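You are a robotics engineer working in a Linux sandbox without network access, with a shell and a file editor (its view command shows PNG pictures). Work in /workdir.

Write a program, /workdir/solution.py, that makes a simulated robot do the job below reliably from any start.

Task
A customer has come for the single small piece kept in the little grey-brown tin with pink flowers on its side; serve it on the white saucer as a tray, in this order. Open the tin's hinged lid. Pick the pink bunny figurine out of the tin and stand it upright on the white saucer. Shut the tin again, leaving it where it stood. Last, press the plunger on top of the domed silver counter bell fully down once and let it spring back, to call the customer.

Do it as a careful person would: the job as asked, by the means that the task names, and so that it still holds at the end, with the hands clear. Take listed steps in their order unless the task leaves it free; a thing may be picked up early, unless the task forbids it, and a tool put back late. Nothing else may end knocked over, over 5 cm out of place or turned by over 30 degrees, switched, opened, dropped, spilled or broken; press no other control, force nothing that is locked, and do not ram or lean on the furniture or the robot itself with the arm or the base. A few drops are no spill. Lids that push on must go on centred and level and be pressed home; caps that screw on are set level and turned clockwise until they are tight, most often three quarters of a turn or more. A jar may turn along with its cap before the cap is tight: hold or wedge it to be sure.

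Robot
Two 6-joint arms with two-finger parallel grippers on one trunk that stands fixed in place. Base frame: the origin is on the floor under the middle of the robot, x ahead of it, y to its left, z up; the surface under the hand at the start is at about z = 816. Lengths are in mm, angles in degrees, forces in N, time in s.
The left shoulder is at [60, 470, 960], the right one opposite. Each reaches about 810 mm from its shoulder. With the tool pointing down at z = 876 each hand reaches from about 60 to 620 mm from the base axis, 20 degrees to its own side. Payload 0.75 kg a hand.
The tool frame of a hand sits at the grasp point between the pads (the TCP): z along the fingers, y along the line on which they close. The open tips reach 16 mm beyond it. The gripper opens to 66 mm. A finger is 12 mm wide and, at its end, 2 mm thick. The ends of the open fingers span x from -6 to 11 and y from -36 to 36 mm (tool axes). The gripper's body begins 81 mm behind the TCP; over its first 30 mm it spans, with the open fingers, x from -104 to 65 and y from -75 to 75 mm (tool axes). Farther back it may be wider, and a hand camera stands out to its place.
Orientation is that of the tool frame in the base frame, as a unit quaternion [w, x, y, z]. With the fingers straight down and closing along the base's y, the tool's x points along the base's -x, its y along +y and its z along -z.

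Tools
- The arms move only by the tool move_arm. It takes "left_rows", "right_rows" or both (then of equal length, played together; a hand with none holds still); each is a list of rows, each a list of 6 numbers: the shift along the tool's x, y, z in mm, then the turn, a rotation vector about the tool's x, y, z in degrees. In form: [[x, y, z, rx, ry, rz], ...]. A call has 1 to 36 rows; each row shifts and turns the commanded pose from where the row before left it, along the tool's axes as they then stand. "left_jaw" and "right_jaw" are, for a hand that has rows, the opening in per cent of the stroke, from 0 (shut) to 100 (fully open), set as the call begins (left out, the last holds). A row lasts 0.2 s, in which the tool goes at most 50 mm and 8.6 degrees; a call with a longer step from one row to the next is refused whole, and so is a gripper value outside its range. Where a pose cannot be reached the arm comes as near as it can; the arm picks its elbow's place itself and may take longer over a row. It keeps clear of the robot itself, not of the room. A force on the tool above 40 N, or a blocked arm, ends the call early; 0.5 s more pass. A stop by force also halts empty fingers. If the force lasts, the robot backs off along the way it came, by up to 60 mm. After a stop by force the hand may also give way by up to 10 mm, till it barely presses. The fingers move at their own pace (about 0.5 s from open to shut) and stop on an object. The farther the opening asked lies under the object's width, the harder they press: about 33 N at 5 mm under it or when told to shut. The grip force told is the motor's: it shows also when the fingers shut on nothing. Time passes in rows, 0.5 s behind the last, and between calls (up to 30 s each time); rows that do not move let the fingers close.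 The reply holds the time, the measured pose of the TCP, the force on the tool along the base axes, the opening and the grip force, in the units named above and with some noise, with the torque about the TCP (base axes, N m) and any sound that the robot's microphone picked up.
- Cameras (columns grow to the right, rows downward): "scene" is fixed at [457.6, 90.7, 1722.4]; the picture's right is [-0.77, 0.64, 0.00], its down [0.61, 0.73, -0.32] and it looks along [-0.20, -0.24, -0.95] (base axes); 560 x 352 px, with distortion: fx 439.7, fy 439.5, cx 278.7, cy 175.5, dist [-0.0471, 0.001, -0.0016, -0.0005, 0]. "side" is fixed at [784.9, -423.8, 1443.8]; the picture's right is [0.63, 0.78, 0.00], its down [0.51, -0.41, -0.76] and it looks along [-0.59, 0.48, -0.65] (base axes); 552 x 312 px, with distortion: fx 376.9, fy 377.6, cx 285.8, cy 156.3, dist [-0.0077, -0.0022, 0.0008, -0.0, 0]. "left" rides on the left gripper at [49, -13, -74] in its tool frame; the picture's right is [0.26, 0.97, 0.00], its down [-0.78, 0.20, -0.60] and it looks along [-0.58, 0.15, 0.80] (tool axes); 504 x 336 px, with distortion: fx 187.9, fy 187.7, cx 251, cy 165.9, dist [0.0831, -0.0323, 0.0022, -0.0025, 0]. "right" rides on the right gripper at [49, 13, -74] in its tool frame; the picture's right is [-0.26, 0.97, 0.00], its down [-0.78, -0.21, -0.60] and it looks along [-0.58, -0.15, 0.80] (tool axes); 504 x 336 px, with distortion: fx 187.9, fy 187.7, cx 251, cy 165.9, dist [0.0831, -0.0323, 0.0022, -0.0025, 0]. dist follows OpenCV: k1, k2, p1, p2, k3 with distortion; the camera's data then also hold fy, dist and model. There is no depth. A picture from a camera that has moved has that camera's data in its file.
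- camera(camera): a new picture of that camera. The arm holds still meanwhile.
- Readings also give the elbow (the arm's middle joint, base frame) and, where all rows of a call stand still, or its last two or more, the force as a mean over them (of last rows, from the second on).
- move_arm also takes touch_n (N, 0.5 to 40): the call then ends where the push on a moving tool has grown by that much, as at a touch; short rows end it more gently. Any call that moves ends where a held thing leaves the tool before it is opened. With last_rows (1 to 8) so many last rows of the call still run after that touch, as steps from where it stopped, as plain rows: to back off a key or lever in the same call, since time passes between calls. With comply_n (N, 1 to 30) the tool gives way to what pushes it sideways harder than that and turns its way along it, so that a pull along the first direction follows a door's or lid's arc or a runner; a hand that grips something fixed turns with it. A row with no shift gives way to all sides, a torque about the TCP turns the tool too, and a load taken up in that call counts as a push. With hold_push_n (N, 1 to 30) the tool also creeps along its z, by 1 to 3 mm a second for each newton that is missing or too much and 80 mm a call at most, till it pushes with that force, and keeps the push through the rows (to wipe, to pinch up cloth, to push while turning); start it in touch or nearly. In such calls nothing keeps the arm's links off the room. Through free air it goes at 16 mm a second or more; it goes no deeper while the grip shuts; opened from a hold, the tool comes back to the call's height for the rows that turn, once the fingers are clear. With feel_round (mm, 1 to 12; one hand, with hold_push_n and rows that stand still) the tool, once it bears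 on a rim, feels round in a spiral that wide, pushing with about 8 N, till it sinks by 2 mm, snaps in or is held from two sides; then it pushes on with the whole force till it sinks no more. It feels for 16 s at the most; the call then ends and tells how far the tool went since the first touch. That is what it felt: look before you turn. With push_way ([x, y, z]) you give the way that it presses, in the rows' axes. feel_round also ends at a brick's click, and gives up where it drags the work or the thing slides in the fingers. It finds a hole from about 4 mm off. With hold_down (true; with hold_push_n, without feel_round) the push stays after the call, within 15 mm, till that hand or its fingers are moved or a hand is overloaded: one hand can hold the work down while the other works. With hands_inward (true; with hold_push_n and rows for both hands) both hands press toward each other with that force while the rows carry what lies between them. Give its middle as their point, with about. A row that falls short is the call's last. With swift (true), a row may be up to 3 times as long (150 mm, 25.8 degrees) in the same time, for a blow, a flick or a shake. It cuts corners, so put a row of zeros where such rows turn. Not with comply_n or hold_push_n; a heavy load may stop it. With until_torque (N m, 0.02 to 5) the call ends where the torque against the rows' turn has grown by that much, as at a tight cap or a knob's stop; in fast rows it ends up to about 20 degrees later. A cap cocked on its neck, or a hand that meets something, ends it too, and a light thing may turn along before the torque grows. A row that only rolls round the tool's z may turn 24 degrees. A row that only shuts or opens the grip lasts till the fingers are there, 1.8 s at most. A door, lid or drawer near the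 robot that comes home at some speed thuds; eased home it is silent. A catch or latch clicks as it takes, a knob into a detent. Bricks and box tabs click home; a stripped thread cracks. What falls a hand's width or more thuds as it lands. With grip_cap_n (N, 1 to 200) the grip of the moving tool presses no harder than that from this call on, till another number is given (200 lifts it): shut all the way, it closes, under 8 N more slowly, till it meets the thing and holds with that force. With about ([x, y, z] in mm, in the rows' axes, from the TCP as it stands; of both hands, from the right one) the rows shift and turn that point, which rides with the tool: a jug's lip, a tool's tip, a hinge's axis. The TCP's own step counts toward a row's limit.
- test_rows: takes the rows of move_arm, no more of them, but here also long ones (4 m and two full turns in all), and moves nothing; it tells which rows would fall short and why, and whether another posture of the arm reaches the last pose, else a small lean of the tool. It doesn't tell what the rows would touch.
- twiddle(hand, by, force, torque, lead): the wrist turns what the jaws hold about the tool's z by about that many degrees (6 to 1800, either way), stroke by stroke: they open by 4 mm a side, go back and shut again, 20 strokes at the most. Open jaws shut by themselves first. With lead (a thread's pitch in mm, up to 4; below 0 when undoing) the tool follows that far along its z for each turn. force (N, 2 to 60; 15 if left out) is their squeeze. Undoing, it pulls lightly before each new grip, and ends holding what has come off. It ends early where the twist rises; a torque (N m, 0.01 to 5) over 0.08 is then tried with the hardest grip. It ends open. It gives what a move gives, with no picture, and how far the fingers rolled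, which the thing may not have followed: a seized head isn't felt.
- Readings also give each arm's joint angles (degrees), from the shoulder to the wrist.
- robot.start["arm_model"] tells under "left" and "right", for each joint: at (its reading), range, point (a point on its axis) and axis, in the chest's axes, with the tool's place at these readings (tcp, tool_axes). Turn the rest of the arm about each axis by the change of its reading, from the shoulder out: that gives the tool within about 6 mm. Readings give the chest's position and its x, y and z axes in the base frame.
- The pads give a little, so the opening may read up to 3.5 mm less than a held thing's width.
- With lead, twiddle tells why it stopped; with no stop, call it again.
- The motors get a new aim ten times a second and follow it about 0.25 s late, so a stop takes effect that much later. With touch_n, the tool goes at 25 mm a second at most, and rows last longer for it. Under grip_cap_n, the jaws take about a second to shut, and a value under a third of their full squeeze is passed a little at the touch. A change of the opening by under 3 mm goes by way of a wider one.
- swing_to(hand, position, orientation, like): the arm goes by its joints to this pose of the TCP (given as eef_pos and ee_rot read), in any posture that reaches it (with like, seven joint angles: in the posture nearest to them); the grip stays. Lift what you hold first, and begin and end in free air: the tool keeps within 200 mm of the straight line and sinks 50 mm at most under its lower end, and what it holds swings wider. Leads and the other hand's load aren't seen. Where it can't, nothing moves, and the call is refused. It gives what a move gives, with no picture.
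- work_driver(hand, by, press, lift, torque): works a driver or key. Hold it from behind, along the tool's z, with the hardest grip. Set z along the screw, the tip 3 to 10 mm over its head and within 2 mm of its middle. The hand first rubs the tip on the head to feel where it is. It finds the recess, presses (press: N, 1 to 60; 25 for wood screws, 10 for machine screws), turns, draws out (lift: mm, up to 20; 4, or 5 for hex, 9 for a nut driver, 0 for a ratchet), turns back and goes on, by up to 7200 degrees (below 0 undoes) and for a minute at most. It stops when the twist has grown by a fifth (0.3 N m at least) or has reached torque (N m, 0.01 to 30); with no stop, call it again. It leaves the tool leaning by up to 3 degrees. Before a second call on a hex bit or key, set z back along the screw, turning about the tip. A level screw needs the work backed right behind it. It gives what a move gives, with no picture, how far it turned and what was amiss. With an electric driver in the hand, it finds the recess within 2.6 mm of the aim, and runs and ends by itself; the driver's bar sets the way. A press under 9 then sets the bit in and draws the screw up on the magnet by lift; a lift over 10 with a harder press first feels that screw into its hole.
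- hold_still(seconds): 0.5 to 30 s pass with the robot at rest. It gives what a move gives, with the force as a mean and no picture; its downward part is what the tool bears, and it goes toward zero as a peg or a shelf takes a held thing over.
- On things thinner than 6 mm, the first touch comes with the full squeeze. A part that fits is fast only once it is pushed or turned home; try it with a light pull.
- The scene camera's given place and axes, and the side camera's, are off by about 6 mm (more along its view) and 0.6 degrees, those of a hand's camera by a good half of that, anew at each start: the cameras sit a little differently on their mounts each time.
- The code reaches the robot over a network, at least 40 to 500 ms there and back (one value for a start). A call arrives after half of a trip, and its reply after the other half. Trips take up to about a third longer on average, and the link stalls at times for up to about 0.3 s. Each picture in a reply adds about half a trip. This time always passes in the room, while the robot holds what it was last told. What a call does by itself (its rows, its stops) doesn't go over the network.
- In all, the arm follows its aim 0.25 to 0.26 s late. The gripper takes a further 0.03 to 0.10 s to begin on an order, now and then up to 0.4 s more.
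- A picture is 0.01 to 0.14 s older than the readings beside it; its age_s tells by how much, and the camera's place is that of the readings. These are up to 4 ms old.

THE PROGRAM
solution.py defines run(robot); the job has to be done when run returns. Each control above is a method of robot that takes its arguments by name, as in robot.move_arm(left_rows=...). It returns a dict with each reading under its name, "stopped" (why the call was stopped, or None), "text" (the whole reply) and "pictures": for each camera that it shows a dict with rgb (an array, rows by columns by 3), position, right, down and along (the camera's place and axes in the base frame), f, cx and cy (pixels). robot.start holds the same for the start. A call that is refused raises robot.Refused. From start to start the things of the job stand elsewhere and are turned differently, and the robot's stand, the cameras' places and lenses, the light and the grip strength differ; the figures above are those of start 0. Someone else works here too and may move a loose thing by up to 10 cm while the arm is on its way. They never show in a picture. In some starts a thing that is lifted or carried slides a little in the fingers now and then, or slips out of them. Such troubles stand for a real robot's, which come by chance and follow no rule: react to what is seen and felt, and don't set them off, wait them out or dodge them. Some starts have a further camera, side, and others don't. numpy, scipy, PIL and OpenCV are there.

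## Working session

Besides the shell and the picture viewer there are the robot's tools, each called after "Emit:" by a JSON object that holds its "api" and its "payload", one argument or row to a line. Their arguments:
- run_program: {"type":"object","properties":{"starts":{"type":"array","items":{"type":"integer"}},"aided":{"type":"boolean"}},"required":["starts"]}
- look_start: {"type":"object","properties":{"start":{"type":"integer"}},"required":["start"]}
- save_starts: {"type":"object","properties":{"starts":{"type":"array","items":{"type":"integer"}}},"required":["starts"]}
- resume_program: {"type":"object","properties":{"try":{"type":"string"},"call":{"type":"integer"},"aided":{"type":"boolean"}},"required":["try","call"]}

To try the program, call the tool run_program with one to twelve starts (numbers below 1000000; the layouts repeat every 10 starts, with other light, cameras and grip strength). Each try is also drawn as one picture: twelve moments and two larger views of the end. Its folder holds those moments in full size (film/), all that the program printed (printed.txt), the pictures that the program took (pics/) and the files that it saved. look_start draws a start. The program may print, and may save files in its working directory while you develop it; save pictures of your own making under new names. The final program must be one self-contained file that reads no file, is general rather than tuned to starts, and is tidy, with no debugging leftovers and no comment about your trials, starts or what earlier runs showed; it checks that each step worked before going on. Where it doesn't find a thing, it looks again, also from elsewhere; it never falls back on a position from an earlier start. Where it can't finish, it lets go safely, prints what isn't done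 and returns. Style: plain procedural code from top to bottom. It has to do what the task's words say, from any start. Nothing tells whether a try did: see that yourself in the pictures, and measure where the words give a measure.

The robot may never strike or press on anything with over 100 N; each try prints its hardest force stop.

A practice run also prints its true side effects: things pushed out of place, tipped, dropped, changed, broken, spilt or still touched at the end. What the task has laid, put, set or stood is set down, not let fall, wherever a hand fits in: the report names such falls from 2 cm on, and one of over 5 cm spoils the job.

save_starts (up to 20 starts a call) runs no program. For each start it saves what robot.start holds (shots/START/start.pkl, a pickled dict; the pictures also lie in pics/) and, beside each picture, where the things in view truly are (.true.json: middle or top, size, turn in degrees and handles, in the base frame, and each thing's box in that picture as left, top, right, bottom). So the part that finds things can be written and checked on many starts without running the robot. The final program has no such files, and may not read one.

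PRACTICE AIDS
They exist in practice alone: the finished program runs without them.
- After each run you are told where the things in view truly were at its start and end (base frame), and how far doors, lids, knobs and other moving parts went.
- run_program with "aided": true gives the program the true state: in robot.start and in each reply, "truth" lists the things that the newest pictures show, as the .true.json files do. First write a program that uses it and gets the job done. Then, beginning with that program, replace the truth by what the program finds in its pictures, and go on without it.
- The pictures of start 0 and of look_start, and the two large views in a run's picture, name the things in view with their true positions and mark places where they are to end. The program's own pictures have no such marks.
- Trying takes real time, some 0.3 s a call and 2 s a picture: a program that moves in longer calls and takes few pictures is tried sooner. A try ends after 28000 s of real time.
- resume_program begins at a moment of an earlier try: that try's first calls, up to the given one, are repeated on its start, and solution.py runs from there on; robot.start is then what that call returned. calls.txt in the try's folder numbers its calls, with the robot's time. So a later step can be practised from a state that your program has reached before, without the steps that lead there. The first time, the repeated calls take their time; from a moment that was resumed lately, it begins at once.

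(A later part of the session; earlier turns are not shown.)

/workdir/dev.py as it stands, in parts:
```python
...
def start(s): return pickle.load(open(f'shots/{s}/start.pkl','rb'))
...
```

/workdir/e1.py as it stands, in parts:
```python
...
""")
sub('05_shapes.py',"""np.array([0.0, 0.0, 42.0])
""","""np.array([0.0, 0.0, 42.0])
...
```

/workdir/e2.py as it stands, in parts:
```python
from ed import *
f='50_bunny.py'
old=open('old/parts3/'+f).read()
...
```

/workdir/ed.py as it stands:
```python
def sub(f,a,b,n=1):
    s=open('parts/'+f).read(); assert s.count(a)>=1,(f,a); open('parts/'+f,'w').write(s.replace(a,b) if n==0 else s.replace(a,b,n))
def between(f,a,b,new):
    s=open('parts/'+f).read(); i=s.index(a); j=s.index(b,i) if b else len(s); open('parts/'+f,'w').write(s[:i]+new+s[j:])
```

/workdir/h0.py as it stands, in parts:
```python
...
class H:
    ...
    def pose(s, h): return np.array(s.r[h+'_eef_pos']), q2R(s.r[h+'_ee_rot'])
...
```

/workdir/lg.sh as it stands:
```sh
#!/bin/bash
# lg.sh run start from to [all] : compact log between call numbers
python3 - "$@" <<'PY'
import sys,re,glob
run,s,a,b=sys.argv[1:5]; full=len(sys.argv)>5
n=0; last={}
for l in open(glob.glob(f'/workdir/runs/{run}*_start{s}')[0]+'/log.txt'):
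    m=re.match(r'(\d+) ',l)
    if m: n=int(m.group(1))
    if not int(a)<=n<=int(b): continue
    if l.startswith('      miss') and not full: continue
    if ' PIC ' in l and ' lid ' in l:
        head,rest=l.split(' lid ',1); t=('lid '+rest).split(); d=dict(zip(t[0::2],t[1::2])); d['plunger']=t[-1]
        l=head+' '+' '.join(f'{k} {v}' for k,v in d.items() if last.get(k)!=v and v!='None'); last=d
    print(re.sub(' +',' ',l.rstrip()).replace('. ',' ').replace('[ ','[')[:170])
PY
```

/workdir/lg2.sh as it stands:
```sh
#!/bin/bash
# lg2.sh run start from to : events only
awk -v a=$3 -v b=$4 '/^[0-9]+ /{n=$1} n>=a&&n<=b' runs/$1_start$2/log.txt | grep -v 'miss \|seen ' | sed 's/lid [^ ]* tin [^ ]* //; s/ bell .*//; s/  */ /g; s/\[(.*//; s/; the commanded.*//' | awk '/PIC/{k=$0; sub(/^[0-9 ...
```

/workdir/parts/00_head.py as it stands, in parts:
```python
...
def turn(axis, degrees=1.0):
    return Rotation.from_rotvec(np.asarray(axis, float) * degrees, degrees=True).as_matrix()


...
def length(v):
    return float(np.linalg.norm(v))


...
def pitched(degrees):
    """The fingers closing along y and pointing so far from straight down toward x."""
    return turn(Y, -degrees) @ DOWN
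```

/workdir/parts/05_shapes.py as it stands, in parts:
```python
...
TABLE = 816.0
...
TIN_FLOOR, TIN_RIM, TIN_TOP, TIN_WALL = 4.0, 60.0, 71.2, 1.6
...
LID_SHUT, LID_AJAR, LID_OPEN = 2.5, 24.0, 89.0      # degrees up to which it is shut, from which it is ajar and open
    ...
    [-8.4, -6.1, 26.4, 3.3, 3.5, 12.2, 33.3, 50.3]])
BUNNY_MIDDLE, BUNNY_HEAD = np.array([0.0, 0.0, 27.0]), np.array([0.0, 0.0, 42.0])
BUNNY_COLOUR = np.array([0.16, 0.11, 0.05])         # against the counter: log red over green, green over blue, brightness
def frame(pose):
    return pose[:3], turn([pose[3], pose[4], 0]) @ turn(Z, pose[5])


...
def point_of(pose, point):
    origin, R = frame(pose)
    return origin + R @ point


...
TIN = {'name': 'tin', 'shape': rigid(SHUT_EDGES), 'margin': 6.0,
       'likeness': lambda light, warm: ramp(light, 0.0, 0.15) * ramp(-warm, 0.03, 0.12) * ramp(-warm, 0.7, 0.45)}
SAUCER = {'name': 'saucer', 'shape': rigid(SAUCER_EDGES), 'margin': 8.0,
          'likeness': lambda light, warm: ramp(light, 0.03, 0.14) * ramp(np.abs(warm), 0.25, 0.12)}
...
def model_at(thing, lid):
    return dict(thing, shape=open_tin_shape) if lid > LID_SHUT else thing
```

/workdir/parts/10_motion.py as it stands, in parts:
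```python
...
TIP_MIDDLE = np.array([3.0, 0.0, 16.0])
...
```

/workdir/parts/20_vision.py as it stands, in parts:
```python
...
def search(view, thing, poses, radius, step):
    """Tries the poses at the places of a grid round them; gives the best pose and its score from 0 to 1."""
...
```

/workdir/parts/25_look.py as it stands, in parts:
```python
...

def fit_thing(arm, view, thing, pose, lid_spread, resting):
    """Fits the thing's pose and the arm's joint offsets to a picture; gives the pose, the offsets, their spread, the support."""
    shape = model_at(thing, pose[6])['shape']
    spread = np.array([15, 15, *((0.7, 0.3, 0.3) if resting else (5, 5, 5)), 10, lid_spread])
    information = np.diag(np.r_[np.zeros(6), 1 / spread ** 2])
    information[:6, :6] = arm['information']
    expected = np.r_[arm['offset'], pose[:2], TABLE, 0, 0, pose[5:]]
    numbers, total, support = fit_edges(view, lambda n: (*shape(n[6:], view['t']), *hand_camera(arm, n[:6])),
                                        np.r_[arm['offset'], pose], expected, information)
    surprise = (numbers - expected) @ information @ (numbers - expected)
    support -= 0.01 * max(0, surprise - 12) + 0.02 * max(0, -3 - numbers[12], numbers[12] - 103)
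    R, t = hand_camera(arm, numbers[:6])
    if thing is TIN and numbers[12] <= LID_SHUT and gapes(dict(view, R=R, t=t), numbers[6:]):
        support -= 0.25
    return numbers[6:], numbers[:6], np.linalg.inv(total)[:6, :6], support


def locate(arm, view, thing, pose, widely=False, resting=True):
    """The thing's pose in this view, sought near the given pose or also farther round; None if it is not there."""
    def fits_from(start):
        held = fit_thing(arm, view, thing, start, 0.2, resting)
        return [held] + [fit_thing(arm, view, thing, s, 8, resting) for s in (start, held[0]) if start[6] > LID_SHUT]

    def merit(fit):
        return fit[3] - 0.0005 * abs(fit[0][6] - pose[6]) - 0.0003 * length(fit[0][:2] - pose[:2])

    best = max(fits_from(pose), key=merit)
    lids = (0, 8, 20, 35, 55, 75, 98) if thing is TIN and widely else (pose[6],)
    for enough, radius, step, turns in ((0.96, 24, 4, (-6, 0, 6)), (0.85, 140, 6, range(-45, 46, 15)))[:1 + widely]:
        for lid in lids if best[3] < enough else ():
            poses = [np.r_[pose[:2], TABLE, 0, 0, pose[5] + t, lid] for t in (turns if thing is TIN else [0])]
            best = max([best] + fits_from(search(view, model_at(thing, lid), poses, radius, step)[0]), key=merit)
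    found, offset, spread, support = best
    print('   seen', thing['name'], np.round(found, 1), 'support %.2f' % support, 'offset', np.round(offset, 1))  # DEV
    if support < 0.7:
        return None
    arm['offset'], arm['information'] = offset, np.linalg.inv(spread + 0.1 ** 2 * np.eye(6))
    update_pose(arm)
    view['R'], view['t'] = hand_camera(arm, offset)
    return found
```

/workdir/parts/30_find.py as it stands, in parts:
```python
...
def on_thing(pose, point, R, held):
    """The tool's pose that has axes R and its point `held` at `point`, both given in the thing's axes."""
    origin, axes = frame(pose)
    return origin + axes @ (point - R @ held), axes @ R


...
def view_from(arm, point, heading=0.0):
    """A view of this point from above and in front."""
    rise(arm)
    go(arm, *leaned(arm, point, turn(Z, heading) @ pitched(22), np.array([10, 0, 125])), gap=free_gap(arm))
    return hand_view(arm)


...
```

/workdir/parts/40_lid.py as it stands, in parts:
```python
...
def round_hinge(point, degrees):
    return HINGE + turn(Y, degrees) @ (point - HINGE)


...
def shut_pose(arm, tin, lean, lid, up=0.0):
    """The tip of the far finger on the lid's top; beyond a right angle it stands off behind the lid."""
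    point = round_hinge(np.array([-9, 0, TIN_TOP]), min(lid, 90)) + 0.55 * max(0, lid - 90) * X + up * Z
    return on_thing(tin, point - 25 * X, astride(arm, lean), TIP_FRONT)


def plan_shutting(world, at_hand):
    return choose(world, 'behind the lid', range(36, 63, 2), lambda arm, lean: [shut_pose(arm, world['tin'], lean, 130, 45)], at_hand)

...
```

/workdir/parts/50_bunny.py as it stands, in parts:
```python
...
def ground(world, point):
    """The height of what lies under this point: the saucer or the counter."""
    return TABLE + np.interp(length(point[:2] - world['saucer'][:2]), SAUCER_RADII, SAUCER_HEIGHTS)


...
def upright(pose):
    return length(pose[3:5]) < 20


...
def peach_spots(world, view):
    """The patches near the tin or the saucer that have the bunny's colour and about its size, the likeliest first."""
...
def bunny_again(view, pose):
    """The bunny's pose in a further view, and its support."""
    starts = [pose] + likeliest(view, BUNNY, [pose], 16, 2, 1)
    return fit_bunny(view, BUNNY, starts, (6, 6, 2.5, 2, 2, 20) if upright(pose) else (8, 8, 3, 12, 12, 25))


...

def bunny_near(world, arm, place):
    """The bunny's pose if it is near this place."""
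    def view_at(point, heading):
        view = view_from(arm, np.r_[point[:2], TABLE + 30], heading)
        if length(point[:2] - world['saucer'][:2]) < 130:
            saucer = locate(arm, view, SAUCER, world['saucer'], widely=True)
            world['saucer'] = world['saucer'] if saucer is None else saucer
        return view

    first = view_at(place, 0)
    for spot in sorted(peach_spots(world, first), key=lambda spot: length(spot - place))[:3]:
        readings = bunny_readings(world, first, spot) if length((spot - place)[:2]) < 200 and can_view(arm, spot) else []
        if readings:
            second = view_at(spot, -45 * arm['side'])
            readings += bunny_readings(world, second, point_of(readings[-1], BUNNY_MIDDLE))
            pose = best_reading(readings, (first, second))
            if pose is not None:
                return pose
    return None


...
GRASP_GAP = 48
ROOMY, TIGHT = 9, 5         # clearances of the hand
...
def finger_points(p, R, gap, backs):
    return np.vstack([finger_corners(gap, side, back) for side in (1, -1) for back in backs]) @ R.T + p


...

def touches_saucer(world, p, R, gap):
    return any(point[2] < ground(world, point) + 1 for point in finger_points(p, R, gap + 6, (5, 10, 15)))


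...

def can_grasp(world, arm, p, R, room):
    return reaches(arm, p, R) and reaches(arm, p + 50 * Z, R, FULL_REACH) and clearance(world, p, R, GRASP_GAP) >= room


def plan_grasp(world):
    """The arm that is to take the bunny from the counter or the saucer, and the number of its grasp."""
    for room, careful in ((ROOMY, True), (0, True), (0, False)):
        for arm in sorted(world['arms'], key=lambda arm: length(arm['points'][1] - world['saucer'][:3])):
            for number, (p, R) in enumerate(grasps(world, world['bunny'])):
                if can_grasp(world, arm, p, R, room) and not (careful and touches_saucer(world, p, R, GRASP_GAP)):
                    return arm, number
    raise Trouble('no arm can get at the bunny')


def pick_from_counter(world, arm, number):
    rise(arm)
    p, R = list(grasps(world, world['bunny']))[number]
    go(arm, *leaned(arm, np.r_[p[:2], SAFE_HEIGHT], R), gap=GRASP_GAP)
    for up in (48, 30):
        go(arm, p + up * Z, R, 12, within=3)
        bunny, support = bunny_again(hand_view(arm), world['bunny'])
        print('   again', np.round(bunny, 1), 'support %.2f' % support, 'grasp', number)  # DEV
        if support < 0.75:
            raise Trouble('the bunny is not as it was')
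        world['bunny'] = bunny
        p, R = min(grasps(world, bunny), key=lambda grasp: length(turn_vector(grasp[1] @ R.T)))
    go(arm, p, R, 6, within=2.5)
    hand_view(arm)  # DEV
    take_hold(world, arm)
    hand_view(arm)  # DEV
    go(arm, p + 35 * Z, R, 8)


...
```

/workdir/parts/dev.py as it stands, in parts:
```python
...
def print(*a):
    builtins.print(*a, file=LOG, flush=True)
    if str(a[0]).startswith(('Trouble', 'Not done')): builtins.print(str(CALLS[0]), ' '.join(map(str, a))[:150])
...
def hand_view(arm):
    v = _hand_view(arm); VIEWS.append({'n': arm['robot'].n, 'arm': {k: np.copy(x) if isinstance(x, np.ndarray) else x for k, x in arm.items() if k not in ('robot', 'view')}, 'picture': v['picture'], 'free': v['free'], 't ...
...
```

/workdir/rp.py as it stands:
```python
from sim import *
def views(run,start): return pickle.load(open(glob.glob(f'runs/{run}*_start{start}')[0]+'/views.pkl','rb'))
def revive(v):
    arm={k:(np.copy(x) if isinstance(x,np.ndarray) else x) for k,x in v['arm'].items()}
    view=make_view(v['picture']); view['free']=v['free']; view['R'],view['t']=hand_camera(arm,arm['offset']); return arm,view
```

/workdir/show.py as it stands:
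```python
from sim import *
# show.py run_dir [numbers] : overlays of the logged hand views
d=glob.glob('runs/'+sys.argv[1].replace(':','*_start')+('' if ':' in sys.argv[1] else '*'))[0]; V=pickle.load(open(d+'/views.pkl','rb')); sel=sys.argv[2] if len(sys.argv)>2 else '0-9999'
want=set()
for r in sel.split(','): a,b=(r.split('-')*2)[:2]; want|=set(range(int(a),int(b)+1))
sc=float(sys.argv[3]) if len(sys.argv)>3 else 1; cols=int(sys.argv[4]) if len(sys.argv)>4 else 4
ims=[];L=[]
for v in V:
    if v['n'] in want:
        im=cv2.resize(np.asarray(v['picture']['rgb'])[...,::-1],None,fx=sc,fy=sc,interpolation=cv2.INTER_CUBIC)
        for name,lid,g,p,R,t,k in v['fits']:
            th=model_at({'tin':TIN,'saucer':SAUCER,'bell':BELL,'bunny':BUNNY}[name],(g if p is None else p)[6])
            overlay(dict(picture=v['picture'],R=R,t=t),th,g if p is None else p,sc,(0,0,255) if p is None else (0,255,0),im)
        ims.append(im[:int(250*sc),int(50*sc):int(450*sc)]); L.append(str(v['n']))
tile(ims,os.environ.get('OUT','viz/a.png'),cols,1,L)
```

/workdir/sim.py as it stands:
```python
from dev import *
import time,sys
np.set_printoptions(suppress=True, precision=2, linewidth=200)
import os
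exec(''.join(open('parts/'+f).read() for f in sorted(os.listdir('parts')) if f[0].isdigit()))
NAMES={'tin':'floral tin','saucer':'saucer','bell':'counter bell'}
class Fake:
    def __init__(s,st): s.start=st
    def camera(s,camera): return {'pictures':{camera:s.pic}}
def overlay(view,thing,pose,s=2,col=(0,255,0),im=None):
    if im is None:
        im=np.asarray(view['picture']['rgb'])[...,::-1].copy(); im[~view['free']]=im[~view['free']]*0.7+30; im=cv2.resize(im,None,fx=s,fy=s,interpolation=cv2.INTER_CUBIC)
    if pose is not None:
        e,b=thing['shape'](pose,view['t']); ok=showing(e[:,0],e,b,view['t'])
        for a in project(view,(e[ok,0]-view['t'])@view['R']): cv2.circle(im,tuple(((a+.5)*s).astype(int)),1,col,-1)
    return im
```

View /workdir/viz/a.png

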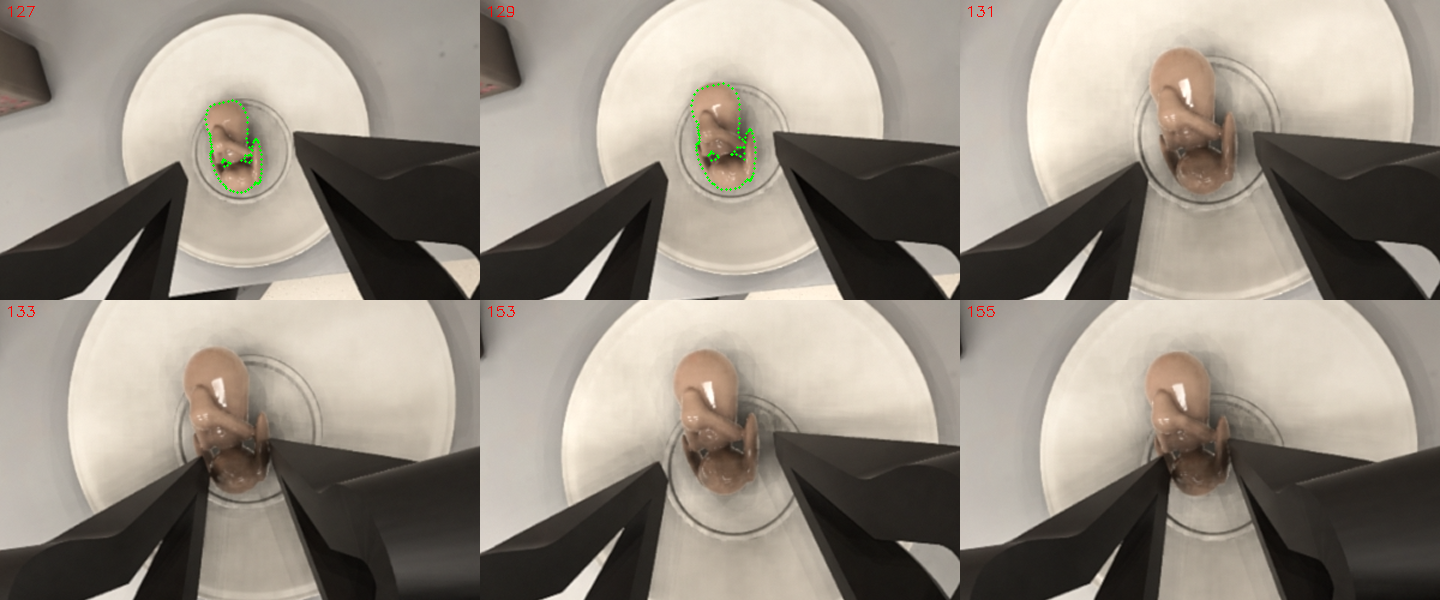

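```bash
cd /workdir; ls runs/030_start144 runs/016_start35; ./lg2.sh 030 156 86 125; ./lg2.sh 030 143 40 66; ./lg.sh 030 151 129 142 | cut -c1-150;  ./lg.sh 030 155 132 145 | cut -c1-150
```

```text
runs/016_start35:
calls.txt
film
film.png
log.txt
pics
printed.txt
solution.py
views.pkl

runs/030_start144:
calls.txt
film
film.png
log.txt
pics
printed.txt
solution.py
views.pkl
86 PIC right bunny 389,-278,834/-95.0/86 saucer 388,-282,826
87 r t285 22 [ 357.5 -304.5 964.9] F [12. 7. 2.] gap 66.3 0.0 
 both [ 418.9 -280.3 833.5 -1.9 -86.7 -49.1 0. ] merit 2.47
89 r t323 35 [ 367.5 -281.9 974.6] F [3. 3. 8.] gap 48.2 0.1 
 again [ 419. -275.5 834.7 -0.1 -83.6 -51. 0. ] support 0.99 grasp 0
 again [ 418.3 -275.8 835.1 -0.4 -84.4 -51.1 0. ] support 0.99 grasp 0
97 r t339 4 [ 368.6 -272.1 845.1] F [2. 3. 6.] gap 24.8 17.4 
98 PIC right bunny 389,-278,834/-94.0/87 saucer 388,-282,826
100 r t346 12 [ 367.1 -273.8 971.2] F [2. 2. 8.] gap 0.0 22.7 stopped in row 11 (right hand): the held thing left the tool
Trouble: the bunny slipped out of the fingers.
101 l t347 4 [ 267.7 484.2 1060.2] F [-0. 1. 0.] gap 66.0 0.0 
103 r t350 4 [ 366.5 -274.3 970.4] F [0. 0. 1.] gap 14.2 0.1 
105 r t359 35 [ 341.9 -273.3 959.7] F [ 8. 6. -2.] gap 66.0 0.1 
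107 PIC right bunny 364,-259,837/-57.0/74 saucer 388,-282,826
 both [ 389.6 -248.9 832.6 21.7 -67.3 62.4 0. ] merit 2.51
110 r t407 35 [ 345.3 -268.8 972. ] F [-11. -9. -6.] gap 47.9 0.1 
 again [ 392.3 -245.1 831.8 21.6 -69.4 59.2 0. ] support 0.98 grasp 2
 again [ 392.4 -244.9 831.5 22.2 -69.3 59.5 0. ] support 0.97 grasp 2
120 r t424 4 [ 350.9 -258.1 852.1] F [-8. -8. 1.] gap 26.0 17.7 
121 PIC right bunny 364,-256,837/-59.0/75 saucer 387,-282,827
124 PIC right bunny 385,-283,860/-73.0/74 saucer 388,-282,826
 held [ 415.7 -279. 854.8 3.1 -71.8 43.4 0. ] -> [ 415.2 -277.5 854.1 2.9 -71.5 44.5 0. ] support 0.98
40 r t122 14 [425.8 -7.8 862.5] F [-12. -18. 1.] gap 46.3 0.1 
41 PIC right bunny 419,0,847/-92.0/0 saucer 367,-286,826
42 r t124 4 [426.5 -7.3 862.1] F [-4. -6. 3.] gap 33.4 18.7 
44 r t128 25 [424.5 -10.6 905.2] F [-6. -9. -2.] gap 0.0 19.3 stopped in row 15 (right hand): the held thing left the tool
Trouble: the bunny slipped out of the fingers.
45 l t129 4 [ 267. 479.4 1061.4] F [ 2. -1. 2.] gap 65.8 0.1 
47 r t132 4 [424.6 -10.4 905.5] F [-7. -9. -2.] gap 14.1 0.0 
51 r t139 7 [380.1 -11. 976.9] F [12. 20. 2.] gap 65.8 0.1 
52 PIC right bunny 418,7,847/-98.0/0 saucer 367,-286,826
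 bunny in tin [425. 8.5 820. -0.2 0.1 36. 0. ] support 0.89
53 r t143 8 [425.5 -0.9 919. ] F [-17. -22. -4.] gap 45.7 0.1 
 bunny in tin [425.2 5.9 820.3 -0.1 -0.3 -11.6 0. ] support 0.95
59 r t152 4 [425. -2.2 862.3] F [-11. -16. -0.] gap 33.5 19.2 
60 PIC right bunny 418,6,847/-99.0/1 saucer 367,-286,826
DROP [ 345.3 -289.7 837. ]
65 r t176 3 [ 346.1 -296.1 911.1] F [-1. -2. 0.] gap 50.2 0.0 
Trouble: dropped on purpose.
66 l t178 4 [ 267. 478.8 1061.5] F [1. 0. 0.] gap 65.8 0.0 
129 PIC right lid 94.0 tin 469,52,846/-89.0/0 bunny 406,-224,850/152.0/0 saucer 408,-228,826 bell 430,220,839 plunger -0.0
 seen saucer [408.9 -227.9 816 -0 0 -0 0 ] support 1.00 offset [-0.6 -0 0.4 1.3 -0.3 -0.9]
 both [405.6 -226 820.7 0.2 0.4 -117.5 0 ] merit 2.45
== shut_tin
130 r t414 17 [269.3 -481.9 1057.3] F [2 2 -9.] gap 65.9 0.2
131 l t421 27 [434 51.8 963.5] F [-13 20 -5.] gap 66.3 0.0
132 PIC left
 seen tin [473.7 48.7 815.7 -0 -0 1.6 95.8] support 1.00 offset [-0.7 -0.2 -0 1.9 -1.3 0.6]
133 l t429 34 [495.2 51.7 956.5] F [23 -17 1.] gap 50.0 0.0
134 PIC left
 seen tin [473.5 46.3 815.5 0 -0.2 1.7 95.7] support 0.94 offset [-0.8 -0.3 -0.2 2 -1.2 0.8]
135 l t433 10 [493 47.9 916.9] F [3 -2 6.] gap 50.0 0.0
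136 l t440 35 [433.2 47.7 901.7] F [16 -12 -1.] gap 50.0 0.0 ['heard: thud']
137 l t443 11 [432.9 46.9 901.2] F [11 -4 12.] gap 50.1 0.1
138 l t445 7 [427.4 48.2 924.7] F [-0 0 -8.] gap 50.2 0.1
139 l t447 7 [427.8 48 968.1] F [-0 -0 -8.] gap 50.2 0.0
140 l t454 33 [432.7 46.5 974.4] F [-9 13 -2.] gap 66.1 0.2
141 PIC left lid -0.0 tin 457,52,846/-91.0/0
 seen tin [461.3 48.7 816.2 0 0 -0.6 0 ] support 1.00 offset [-0.8 -0.3 -0.2 2.1 -1.2 0.8]
== ring_bell
142 l t458 12 [393.2 218.9 976.5] F [10 -12 1.] gap 66.1 0.0
132 PIC right lid 98.3 tin 461,-4,846/-87.0/0 bunny 422,-222,850/41.0/0 saucer 418,-221,826 bell 430,170,839 plunger -0.0
 seen saucer [417.3 -221 816.1 -0 0 -0.2 0 ] support 1.00 offset [2.3 0.1 -0.1 -5.1 -0.5 -1.7]
 both [419.5 -219.4 821.7 0 -0.7 132.9 0 ] merit 2.46
== shut_tin
133 r t446 17 [267.1 -471.9 1057.1] F [1 2 -10.] gap 66.0 0.1
134 l t452 29 [414.3 3.7 960.5] F [-12 23 -6.] gap 66.2 0.1
135 PIC left
 seen tin [455.5 -7 816 0 0.1 3 98.1] support 0.99 offset [0.5 0.3 -0.6 -1.7 1.5 1.1]
136 l t461 34 [488.5 -7.6 972.7] F [-18 14 -4.] gap 49.9 0.2
137 PIC left
 seen tin [454.7 -5 815.8 0.1 -0.2 3.1 98.1] support 0.94 offset [0.5 0.1 -0.5 -1.7 1.7 1.8]
138 l t465 11 [487.5 -4 925.9] F [6 -3 7.] gap 49.9 0.0
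139 l t473 35 [427.3 -5.8 911.3] F [18 -16 -2.] gap 49.9 0.0
140 l t476 12 [427 -7 910.5] F [6 -4 10.] gap 49.9 0.0
141 l t478 7 [422.6 -5.1 936.4] F [-2 1 -9.] gap 50.0 0.1
142 l t480 7 [423.4 -5.6 978.8] F [-3 2 -9.] gap 50.0 0.1
143 l t488 33 [409 -1.5 969.9] F [6 -8 7.] gap 66.2 0.0
144 PIC left lid -0.0 tin 455,-6,846/-86.0/0
 seen tin [449.9 -6.4 816 -0.1 -0 3.8 0 ] support 1.00 offset [0.4 0.2 -0.5 -1.7 1.8 1.7]
== ring_bell
145 l t492 12 [394.9 162 979 ] F [10 -15 2.] gap 66.2 0.1
```

```bash
cd /workdir; cat > st.py <<'E'
import sys,re,glob,numpy as np
# tin's shift during each step
for d in sorted(glob.glob('runs/0*_start*')):
    if int(d[5:8])<int(sys.argv[1]): continue
    try: L=open(d+'/log.txt').read().split('\n')
    except Exception: continue
    P=[];cur=None;step=None;thud=[];arm=''
    for l in L:
        if l.startswith('=='): step=l.split()[1][:4]; P.append((step,cur))
        m=re.search(r' tin (-?\d+),(-?\d+),(\d+)/(\S+)/',l)
        if m and 'PIC' in l:
            cur=np.array([float(m.group(i)) for i in (1,2,4)])
            if P and P[-1][1] is None: P[-1]=(P[-1][0],cur)
            if step=='shut': arm=l.split()[2]
        if 'thud' in l: thud.append(step)
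    if cur is not None and len(P)>3: print(d[5:],arm,P[0][1][:2].astype(int),' '.join(f'{a[0]}{(b[1]-a[1]).astype(int).tolist()}'.replace(' ','') for a,b in zip(P,P[1:])),'thud',*thud)
E
python3 st.py 14
```

```text
014_start0 left [419 -50] open[0,-2,0] serv[-3,0,1] shut[-2,-1,-1] thud
014_start6 left [419  50] open[3,2,0] serv[-4,3,-1] shut[-1,1,0] thud shut
014_start7 left [519  50] open[8,0,1] serv[-3,-3,2] shut[1,0,0] thud shut
015_start21 left [469  50] open[2,1,-1] serv[-2,0,-1] shut[-1,0,0] thud shut
015_start22 left [419 -50] open[3,-2,0] serv[-1,0,0] shut[-1,-1,0] thud shut
015_start23 left [419   0] open[2,-2,0] serv[0,0,0] shut[0,-1,0] thud shut
015_start24 left [419 -50] open[0,-2,1] serv[-2,0,0] shut[0,0,0] thud shut
015_start25 left [469   0] open[3,2,0] serv[-2,-1,-1] shut[-6,-1,0] thud shut
015_start28 left [419   0] open[0,2,1] serv[-1,0,-1] shut[-1,0,0] thud shut
015_start29 left [469   0] open[0,-2,0] serv[-1,0,-1] shut[0,-1,0] thud shut
015_start36 left [419  50] open[4,2,0] serv[-4,3,-1] shut[-1,-1,-1] thud
016_start30 right [419 -50] open[2,-3,-1] serv[1,0,0] shut[-1,1,1] thud shut
016_start33 left [419   0] open[-1,1,0] serv[-1,0,1] shut[-1,-1,0] thud shut
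016_start35 right [469   0] open[1,2,0] serv[-2,-1,-2] shut[0,0,0] thud shut
029_start140 right [419 -50] open[1,2,0] serv[0,0,0] shut[0,1,0] thud shut
029_start143 left [419   0] open[0,-1,0] serv[-1,0,0] shut[0,0,0] thud shut
029_start144 right [419 -50] open[3,-1,0] serv[0,1,0] shut[-4,0,2] thud
029_start145 right [469   0] open[4,2,0] serv[-3,0,-1] shut[-1,-1,0] thud shut
029_start149 right [469   0] open[1,0,0] serv[-4,0,-1] shut[0,0,0] thud shut
030_start143 left [419   0] open[0,0,0] serv[-1,0,0] shut[-1,-1,0] thud
030_start144 right [419 -50] open[3,-3,0] serv[-1,0,0] shut[0,0,0] thud shut
030_start150 right [419 -50] open[3,-1,0] serv[-2,0,0] shut[-1,0,0] thud shut
030_start151 left [469  50] open[3,1,1] serv[-3,1,0] shut[-12,0,-2] thud shut
030_start155 left [469   0] open[-4,-1,4] serv[-4,-3,-1] shut[-6,-2,1] thud
030_start156 left [419  50] open[2,1,0] serv[-2,0,1] shut[-2,0,-1] thud shut
030_start157 left [519  50] open[4,0,5] serv[-4,0,1] shut[-1,0,0] thud
030_start158 left [419   0] open[0,2,0] serv[0,0,1] shut[-1,0,0] thud shut
030_start159 left [469   0] open[-4,-1,5] serv[-2,0,-2] shut[-1,-1,0] thud
```

```bash
cd /workdir; ./lg.sh 030 159 4 38 | cut -c1-135; ./lg.sh 030 155 14 20 | cut -c1-135
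```

```text
4 r t29 28 [427.2 -14.7 964.6] F [-13 -22 -5.] gap 65.9 0.1
5 PIC right lid -0.0 tin 469,0,846/-90.0/0 saucer 421,-254,826 bell 430,170,839 plunger -0.0
 seen tin [467.4 -4.2 816 0 -0 -2.4 0 ] support 1.00 offset [-0.8 -0.1 -0.2 1.6 1.3 -0.9]
6 r t38 35 [462.4 -53.6 965.6] F [19 12 -2.] gap 65.9 0.0
7 r t39 6 [463.2 -52.3 966.2] F [18 12 -1.] gap 65.9 0.0
8 PIC right
 seen tin [466.6 -3.6 816.1 0 0 -1.2 0 ] support 0.91 offset [-0.7 -0.2 0.1 1.5 1 -1.2]
9 r t42 8 [463.6 -39.1 921.1] F [-9 -8 4.] gap 65.9 0.0
10 PIC right
 seen tin [469 -3.2 815.9 0.1 0.1 -0.5 0 ] support 0.90 offset [-0.5 -0.4 0.6 1.6 -0 -3.3]
11 r t45 7 [467.1 -33.3 899.9] F [-7 -5 3.] gap 65.9 0.0
12 PIC right
 seen tin [464.3 -3.9 816.2 0 0.1 5.5 0 ] support 0.80 offset [-0.4 -0.3 0.5 1.6 -0.2 -3.7]
13 r t48 11 [465.5 -34.6 893.5] F [-19 -11 2.] gap 65.9 0.0
14 r t49 3 [465.2 -33.6 894.1] F [-17 -10 1.] gap 65.9 0.1
15 r t53 4 [465.6 -33.5 895.2] F [-17 -10 0.] gap 39.1 9.6
16 r t55 9 [471.3 -33.3 898.2] F [-21 -10 2.] gap 39.1 9.6
17 PIC right lid 11.3 tin 465,1,846/-85.0/1 bunny 466,1,848/-86.0/0
 seen tin [465.1 1.1 815.8 2 0.4 4.9 7.5] support 0.91 offset [-0.4 -0.3 0.5 1.6 -0.2 -3.7]
18 r t60 16 [482.3 -32.9 901.1] F [-28 -15 4.] gap 39.1 10.0
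19 r t62 4 [482 -32.9 899.9] F [6 3 1.] gap 58.1 0.1
20 r t63 1 [482.1 -32.9 899.9] F [5 3 -0.] gap 58.1 0.0
Trouble: the right arm does not reach [502 -40 929.].
21 l t65 4 [266.6 480.6 1056.7] F [1 0 0.] gap 66.0 0.0
22 l t65 1 [266.6 480.6 1056.7] F [1 -1 -0.] gap 66.0 0.0
23 r t67 4 [482.1 -32.8 899.9] F [4 3 1.] gap 58.1 0.0
24 r t68 1 [482.2 -32.8 899.9] F [4 2 0.] gap 58.1 0.0
25 r t74 26 [499.9 -62 917.4] F [28 13 -4.] gap 58.1 0.0
26 r t76 7 [500.7 -60.9 970 ] F [26 13 -3.] gap 58.1 0.0
27 r t84 35 [267.1 -485.5 1060.5] F [10 0 3.] gap 65.8 0.0
28 r t84 2 [271.9 -484.6 1056.8] F [-10 -1 -9.] gap 65.8 0.0
29 l t91 28 [413.6 4.3 958.6] F [-8 17 -2.] gap 66.0 0.0
30 PIC left lid 34.5 tin 465,-1,846/-85.0/0 bunny 465,-1,847/-86.0/0
 seen tin [465.6 3.4 816 -0 0 7.3 34.3] support 0.91 offset [0.8 0 0 -1.4 -0.5 -0.7]
31 l t99 10 [404.9 1.8 913 ] F [-2 5 3.] gap 46.1 0.1
32 PIC left
 seen tin [467.9 -0.7 816.3 -0 0.1 5.4 34.3] support 0.88 offset [0.5 -0 0.4 -0.8 -1.7 -3 ]
33 l t102 9 [442 3.5 906.3] F [-9 19 1.] gap 46.1 0.0
34 l t108 25 [485.6 7.4 918.1] F [-13 22 -1.] gap 46.1 0.0
35 l t110 6 [457.9 7.8 928.8] F [13 -23 -2.] gap 46.1 0.1
36 l t112 7 [456.4 5.9 976.6] F [8 -16 -2.] gap 46.1 0.0
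37 l t115 10 [420.7 14.2 971.6] F [13 -22 2.] gap 66.1 0.0
38 PIC left lid 99.4
 seen tin [469.1 -1.3 815.8 -0 0 4.8 98 ] support 0.99 offset [0.4 -0.1 0.4 -0.7 -2 -3.5]
== serve_bunny
14 r t56 3 [479.7 -38.9 911.2] F [-10 -6 3.] gap 66.0 0.0
15 r t57 3 [480 -39.6 908.9] F [19 12 -4.] gap 66.0 0.1
16 r t60 4 [480.5 -40.5 909.5] F [6 3 -0.] gap 39.5 9.8
17 r t63 9 [483.9 -39.8 914.5] F [-21 -11 2.] gap 39.5 9.7
18 PIC right lid 11.9 tin 464,1,846/-86.0/0 bunny 465,0,847/-88.0/0 saucer 418,-221,826 bell 430,170,839 plunger -0.0
 seen tin [460.6 1.1 816.2 1.5 0.3 3.7 7 ] support 0.91 offset [2.3 -0.5 1 -4.8 -1.3 -2.4]
19 r t69 16 [494.6 -41.4 921.3] F [-13 -6 3.] gap 39.3 10.1
20 r t70 4 [495.6 -42.7 918 ] F [10 6 3.] gap 58.3 0.2
```

```bash
cd /workdir; python3 show.py 030:159 8-17 1 4; cp viz/a.png viz/b1.png; python3 show.py 030:155 8-18 1 4; cp viz/a.png viz/b2.png;  python3 show.py 030:157 8-20 1 4; python3 -c "
import cv2,numpy as np
a=[cv2.imread('viz/%s.png'%n)[:250,:1600] for n in ('b1','b2','a')]
cv2.imwrite('viz/a.png',np.vstack(a))"; for s in 155 157; do grep 'PIC\|seen' runs/030_start$s/log.txt | head -10 | cut -c1-90; done
```

```text
3 PIC scene lid -0.0 tin None bunny None saucer 418,-221,826 bell 430,170,839 -0.0
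5 PIC right lid -0.0 tin 469,0,846/-90.0/0 bunny None saucer 418,-221,826 bell 430,170,839
   seen tin [463.9  -2.6 816.    0.    0.   -1.5   0. ] support 1.00 offset [ 1.7 -0.4 -0.
8 PIC right lid -0.0 tin 469,0,846/-90.0/0 bunny None saucer 418,-221,826 bell 430,170,839
   seen tin [460.9  -3.7 816.2  -0.    0.   -1.5   0. ] support 0.92 offset [ 2.1 -0.5  0.
10 PIC right lid -0.0 tin 469,0,846/-90.0/0 bunny None saucer 418,-221,826 bell 430,170,83
   seen tin [464.5  -1.7 816.   -0.    0.1  -0.7   0. ] support 0.92 offset [ 2.3 -0.6  1.
12 PIC right lid -0.0 tin 469,0,846/-90.0/0 bunny None saucer 418,-221,826 bell 430,170,83
   seen tin [461.5  -3.2 816.2  -0.    0.1   4.3   0. ] support 0.82 offset [ 2.3 -0.5  1.
18 PIC right lid 11.9 tin 464,1,846/-86.0/0 bunny 465,0,847/-88.0/0 saucer 418,-221,826 be
3 PIC scene lid -0.0 tin None bunny None saucer 424,-185,826 bell 480,220,839 -0.0
5 PIC left lid -0.0 tin 519,50,846/-90.0/0 bunny None saucer 424,-185,826 bell 480,220,839
   seen tin [518.5  50.6 816.   -0.   -0.    1.4   0. ] support 1.00 offset [-0.4 -0.1 -0.
8 PIC left lid -0.0 tin 519,50,846/-90.0/0 bunny None saucer 424,-185,826 bell 480,220,839
   seen tin [519.5  50.9 816.   -0.    0.   -0.3   0. ] support 1.00 offset [-0.4 -0.2  0.
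10 PIC left lid -0.0 tin 519,50,846/-90.0/0 bunny None saucer 424,-185,826 bell 480,220,83
   seen tin [520.5  52.  816.   -0.1   0.    0.2   0. ] support 0.96 offset [-0.4 -0.4  0.
12 PIC left lid -0.0 tin 519,50,846/-90.0/0 bunny 519,50,847/-91.0/0 saucer 424,-185,826 b
   seen tin [523.5  51.6 816.1  -0.    0.    4.3   0. ] support 0.85 offset [-0.3 -0.4  0.
20 PIC left lid 10.8 tin 524,50,847/-86.0/1 bunny 525,49,848/-87.0/1 saucer 424,-185,826 b
```

View /workdir/viz/a.png

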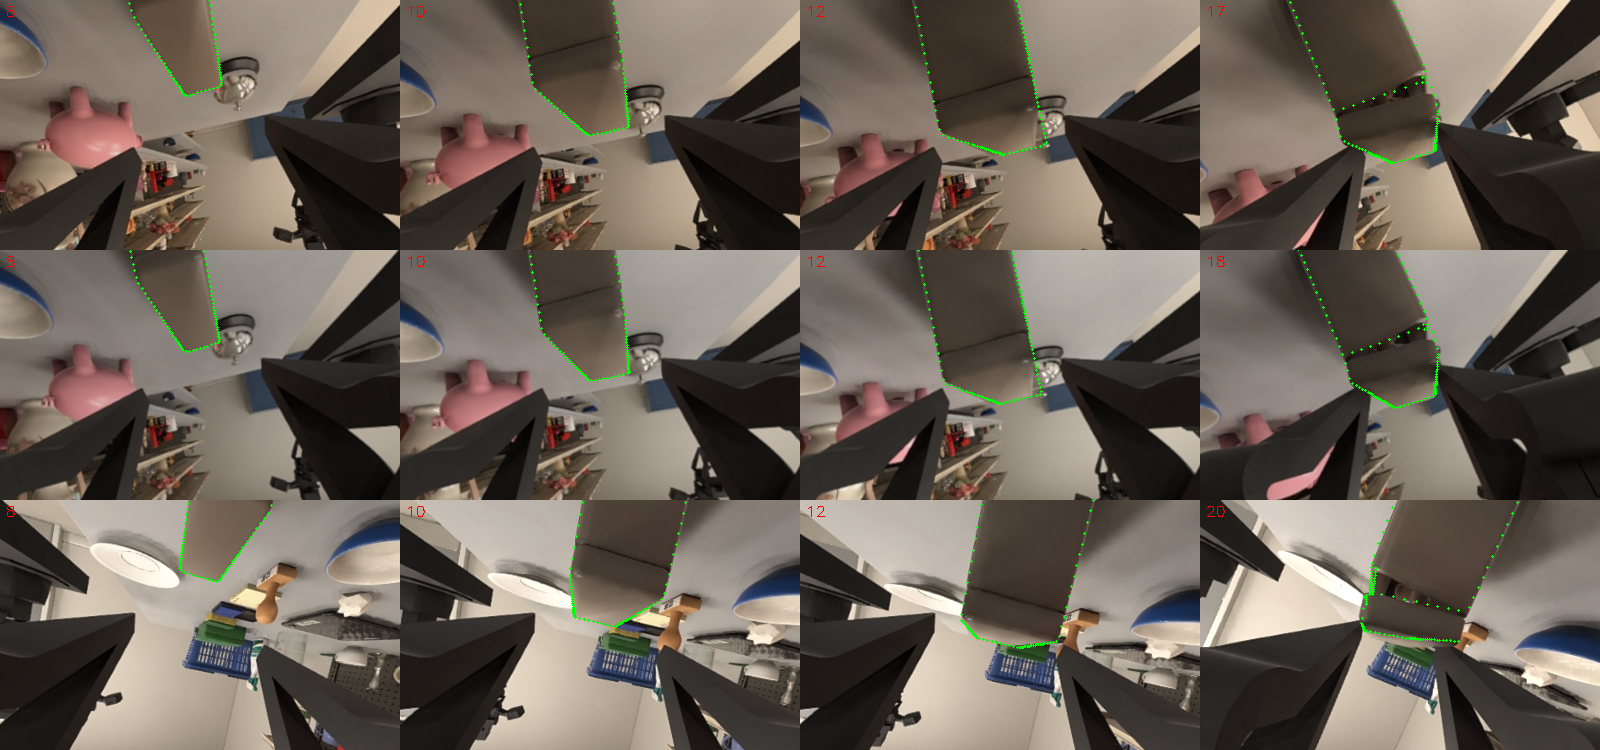

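```bash
cd /workdir; cat > e3.py <<'E'
from ed import *
sub('25_look.py',"def fit_thing(arm, view, thing, pose, lid_spread, resting):","def fit_thing(arm, view, thing, pose, spread):")
sub('25_look.py',"""    spread = np.array([15, 15, *((0.7, 0.3, 0.3) if resting else (5, 5, 5)), 10, lid_spread])
    information = np.diag(np.r_[np.zeros(6), 1 / spread ** 2])""","""    information = np.diag(np.r_[np.zeros(6), 1 / np.array(spread) ** 2])""")
sub('25_look.py',"""    def fits_from(start):
        held = fit_thing(arm, view, thing, start, 0.2, resting)
        return [held] + [fit_thing(arm, view, thing, s, 8, resting) for s in (start, held[0]) if start[6] > LID_SHUT]
""","""    spread = (15, 15, 0.7, 0.3, 0.3, 10 if widely else YAW) if resting else (15, 15, 5, 5, 5, 10)

    def fits_from(start):
        held = fit_thing(arm, view, thing, start, (*spread, 0.2))
        return [held] + [fit_thing(arm, view, thing, s, (*spread, 8)) for s in (start, held[0]) if start[6] > LID_SHUT]
""")
E
python3 e3.py; cat > ty.py <<'E'
from rp import *
import builtins
_p=builtins.print
def print(*a): pass
rows=[]
for s in (142,143,144,150,151,155,156,157,158,159):
    for v in views('030',s):
        for name,_,g,p,R,t,k in v['fits']:
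            if name=='tin' and not k and p is not None:
                out=[]
                for YAW in (10,1.0,0.5):
                    arm,view=revive(v); q=locate(arm,view,TIN,g); out.append(np.nan if q is None else q[5]-g[5])
                rows.append(out)
                if abs(out[0])>2 or np.isnan(out).any(): _p(s,v['n'],'lid %.0f'%g[6],'prior %.1f'%g[5],'true %.0f'%(v['truth']['floral tin']['yaw']+90),np.round(out,1))
_p(np.nanstd(rows,0),len(rows))
E
OMP_NUM_THREADS=1 python3 ty.py
```

```text
Traceback (most recent call last):
  File "/workdir/ty.py", line 12, in <module>
    arm,view=revive(v); q=locate(arm,view,TIN,g); out.append(np.nan if q is None else q[5]-g[5])
                          ~~~~~~^^^^^^^^^^^^^^^^
  File "<string>", line 615, in locate
NameError: name 'YAW' is not defined
```

```bash
cd /workdir; sed -i 's/^import builtins/import builtins, sim/; s/^def print(\*a): pass/sim.print=lambda *a: None/; s/for YAW in (10,1.0,0.5):/for sim.YAW in (10,1.0,0.5):/' ty.py; OMP_NUM_THREADS=1 python3 ty.py
```

```text
155 12 lid 0 prior -0.7 true 0 [4.9 0.1 0. ]
157 12 lid 0 prior 0.2 true 0 [4.  0.2 0. ]
159 12 lid 0 prior -0.5 true 0 [6.  0.1 0. ]
[1.17 1.01 1.48] 71
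```

```bash
cd /workdir; python3 - <<'E'
from ed import *
between('25_look.py',"    lids = (0, 8,","    found, offset, spread, support = best",'''    lids = (0, 8, 20, 35, 55, 75, 98) if thing is TIN and widely else (pose[6],)
    for enough, radius, step, turns in ((0.96, 24, 4, (-6, 0, 6)), (0.85, 140, 6, range(-45, 46, 15)))[:1 + widely]:
        for lid in lids if best[3] < enough else ():
            poses = [np.r_[pose[:2], TABLE, 0, 0, pose[5] + t, lid] for t in (turns if thing is TIN and widely else [0])]
            best = max([best] + fits_from(search(view, model_at(thing, lid), poses, radius, step)[0]), key=merit)
''')
sub('25_look.py',"found, offset, spread, support = best","found, offset, covariance, support = best")
sub('25_look.py',"np.linalg.inv(spread + 0.1","np.linalg.inv(covariance + 0.1")
sub('25_look.py',"the offsets, their spread, the support","the offsets, their covariance, the support")
E
sed -i 's/if abs(out\[0\])>2 or/if np.abs(out).max()>1.5 or/; s/(10,1.0,0.5)/(10,1.5,1.0)/' ty.py; OMP_NUM_THREADS=1 python3 ty.py
```

```text
155 12 lid 0 prior -0.7 true 0 [5.1 0.2 0.1]
155 29 lid 35 prior 2.4 true 4 [1.5 0.5 0.3]
157 8 lid 0 prior 1.4 true 0 [-1.7 -1.1 -0.8]
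157 12 lid 0 prior 0.2 true 0 [4.  0.4 0.2]
159 32 lid 34 prior 7.3 true 5 [-1.9 -0.9 -0.9]
[0.95 0.32 0.24] 71
```

```bash
cd /workdir; sed -i 's/10 if widely else YAW/10 if widely else 1.5/' parts/25_look.py; cat mkres.py; tail -20 ex9.py
```

```text
from sim import *
from rp import *
# mkres.py run start call : writes res.py, which rebuilds the world as logged at or before that call
run_,s,call=sys.argv[1],int(sys.argv[2]),int(sys.argv[3])
V=[v for v in views(run_,s) if v['n']<=call]
st=start(s%10)
def lit(x):
    if isinstance(x,np.ndarray): return 'np.array(%r)'%x.tolist()
    if isinstance(x,dict): return '{'+', '.join('%r: %s'%(k,lit(v)) for k,v in x.items())+'}'
    if isinstance(x,(list,tuple)): return '['+', '.join(lit(v) for v in x)+']'
    if isinstance(x,np.generic): return repr(x.item())
    return repr(x)
arms={}
for v in V: arms[v['arm']['name']]={k:v['arm'][k] for k in ('at','points','axes','tcp','tool','offset','information','camera_place','calibrated')}
w=dict(V[-1]['world'])
open('res.py','w').write(f'''

def resumed(robot):
    pictures = {{c: robot.camera(camera=c)['pictures'][c] for c in ('left', 'right', 'scene')}}
    robot.start = dict(robot.start, arm_model={lit(st['arm_model'])}, pictures=pictures)
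    world = dict({lit(w)}, robot=robot, arms=[make_arm(robot, 'left'), make_arm(robot, 'right')])
    for arm in world['arms']:
        arm.update({lit(arms)}.get(arm['name'], {{}}))
        take_readings(arm, robot.start)
    WORLD[0] = world
    return world
''')

def run(robot):
    world = resumed(robot)
    world['rung'] = False
    print('done', persist(world, serve_bunny))
    attempt(world, park_both)
```

```bash
cd /workdir; cat > e3.py <<'E'
from ed import *
between('50_bunny.py',"def touches_saucer(","def can_grasp(",'''def headroom(world, p, R):
    """How high the open fingers are over the saucer or the counter."""
    return min(point[2] - ground(world, point) for point in finger_points(p, R, GRASP_GAP + 2, (5, 10, 15)))


def grasps(world, bunny):
    """The tool's poses for taking the bunny from the counter or the saucer, the better ones first.

    It is held by its ears if they are at its sides, else by its head; if it lies, from the head's end, so as to stand it up.
    """
    origin, axes = frame(bunny)
    if upright(bunny):
        heading = (bunny[5] + 90) % 180 - 90
        for pitch, roll in ((15, 0), (30, 0), (0, 0), (15, 12), (15, -12), (42, 0), (30, 12), (30, -12), (-15, 0)):
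            for flip in (0, 180):
                R = turn(Z, heading + flip) @ turn(X, roll) @ pitched(pitch)
                yield origin + 28 * Z - R @ (TIP_MIDDLE - 4 * Z), R
    else:
        hold = point_of(bunny, BUNNY_EARS if abs(axes[2, 1]) < 0.55 else BUNNY_HEAD)
        heading = np.degrees(np.arctan2(axes[1, 2], axes[0, 2]))
        for aside in (0, 25, -25):
            for pitch, flip in ((-30, 0), (45, 180), (0, 0), (0, 180), (15, 0), (-15, 180), (30, 0)):
                R = turn(Z, heading + flip + aside) @ pitched(pitch)
                p = hold - R @ TIP_MIDDLE
                yield p + R[:, 2] / -R[2, 2] * np.clip(headroom(world, p, R) - 1, 3, 8), R


''')
sub('50_bunny.py',"not (careful and touches_saucer(world, p, R, GRASP_GAP))","headroom(world, p, R) > least_headroom")
sub('50_bunny.py',"for room, careful in ((ROOMY, True), (0, True), (0, False)):","for room, least_headroom in ((ROOMY, 0), (0, 0), (0, -10)):")
sub('05_shapes.py',"BUNNY_MIDDLE, BUNNY_HEAD = np.array([0.0, 0.0, 27.0]), np.array([0.0, 0.0, 42.0])","BUNNY_MIDDLE, BUNNY_EARS, BUNNY_HEAD = 27 * Z, 31 * Z, 42 * Z")
between('50_bunny.py',"def bunny_near(","    for spot in sorted(peach_spots(world, first)",'''def with_saucer(world, arm, view, place):
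    """The view, set right by the saucer if that is near the place."""
    if length(place[:2] - world['saucer'][:2]) < 130:
        saucer = locate(arm, view, SAUCER, world['saucer'], widely=True)
        world['saucer'] = world['saucer'] if saucer is None else saucer
    return view


def bunny_near(world, arm, place):
    """The bunny's pose if it is near this place."""
    def view_at(point, heading):
        return with_saucer(world, arm, view_from(arm, np.r_[point[:2], TABLE + 30], heading), point)

    first = view_at(place, 0)
''')
sub('50_bunny.py',"bunny_again(hand_view(arm), world['bunny'])","bunny_again(with_saucer(world, arm, hand_view(arm), p), world['bunny'])")
between('40_lid.py','''    """The tip of the far finger''',"    return on_thing(tin, point - 25",'''    """The tip of the far finger on the lid's top; beyond a right angle it stands off behind the lid.

    It slides toward the hinge as the lid comes down, so that its friction does not drag the tin along.
    """
    on_lid = np.array([np.interp(lid, (30, 90), (-6.5, -13.5)), 0, TIN_TOP])
    point = round_hinge(on_lid, min(lid, 90)) + 0.65 * max(0, lid - 90) * X + up * Z
''')
E
python3 e3.py; sed -i "s/^    WORLD\[0\] = world/    view = next(fixed_views(world)); world['overview'] = dict(view, clutter=clutter_in(world, view)); world.update({{'set down': False}})\n    WORLD[0] = world/" mkres.py; python3 mkres.py 030 142 118; ./mk.sh "res.py ex9.py"; ./lg.sh 030 142 116 121 | cut -c1-100
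```

```text
116 r t373 12 [320.9 -227.9 899.4] F [-0 -1 -10.] gap 51.9 0.1
117 r t375 10 [318.2 -228.7 983.6] F [2 -0 -9.] gap 51.9 0.1
118 r t383 35 [305.5 -225.4 977.5] F [10 12 3.] gap 66.0 0.1
119 r t389 24 [295.5 -227 973 ] F [8 11 1.] gap 66.0 0.0
120 PIC right lid 92.5 tin 420,-54,846/-89.0/0 bunny 339,-228,836/89.0/98 saucer 337,-232,826 bell 3
 seen saucer [328.4 -230.7 815.8 -0 0 -0.2 0 ] support 1.00 offset [0.5 0.9 0.2 -1.8 0.8 1 ]
121 r t401 20 [298.3 -250.2 973 ] F [9 11 3.] gap 66.0 0.1
```

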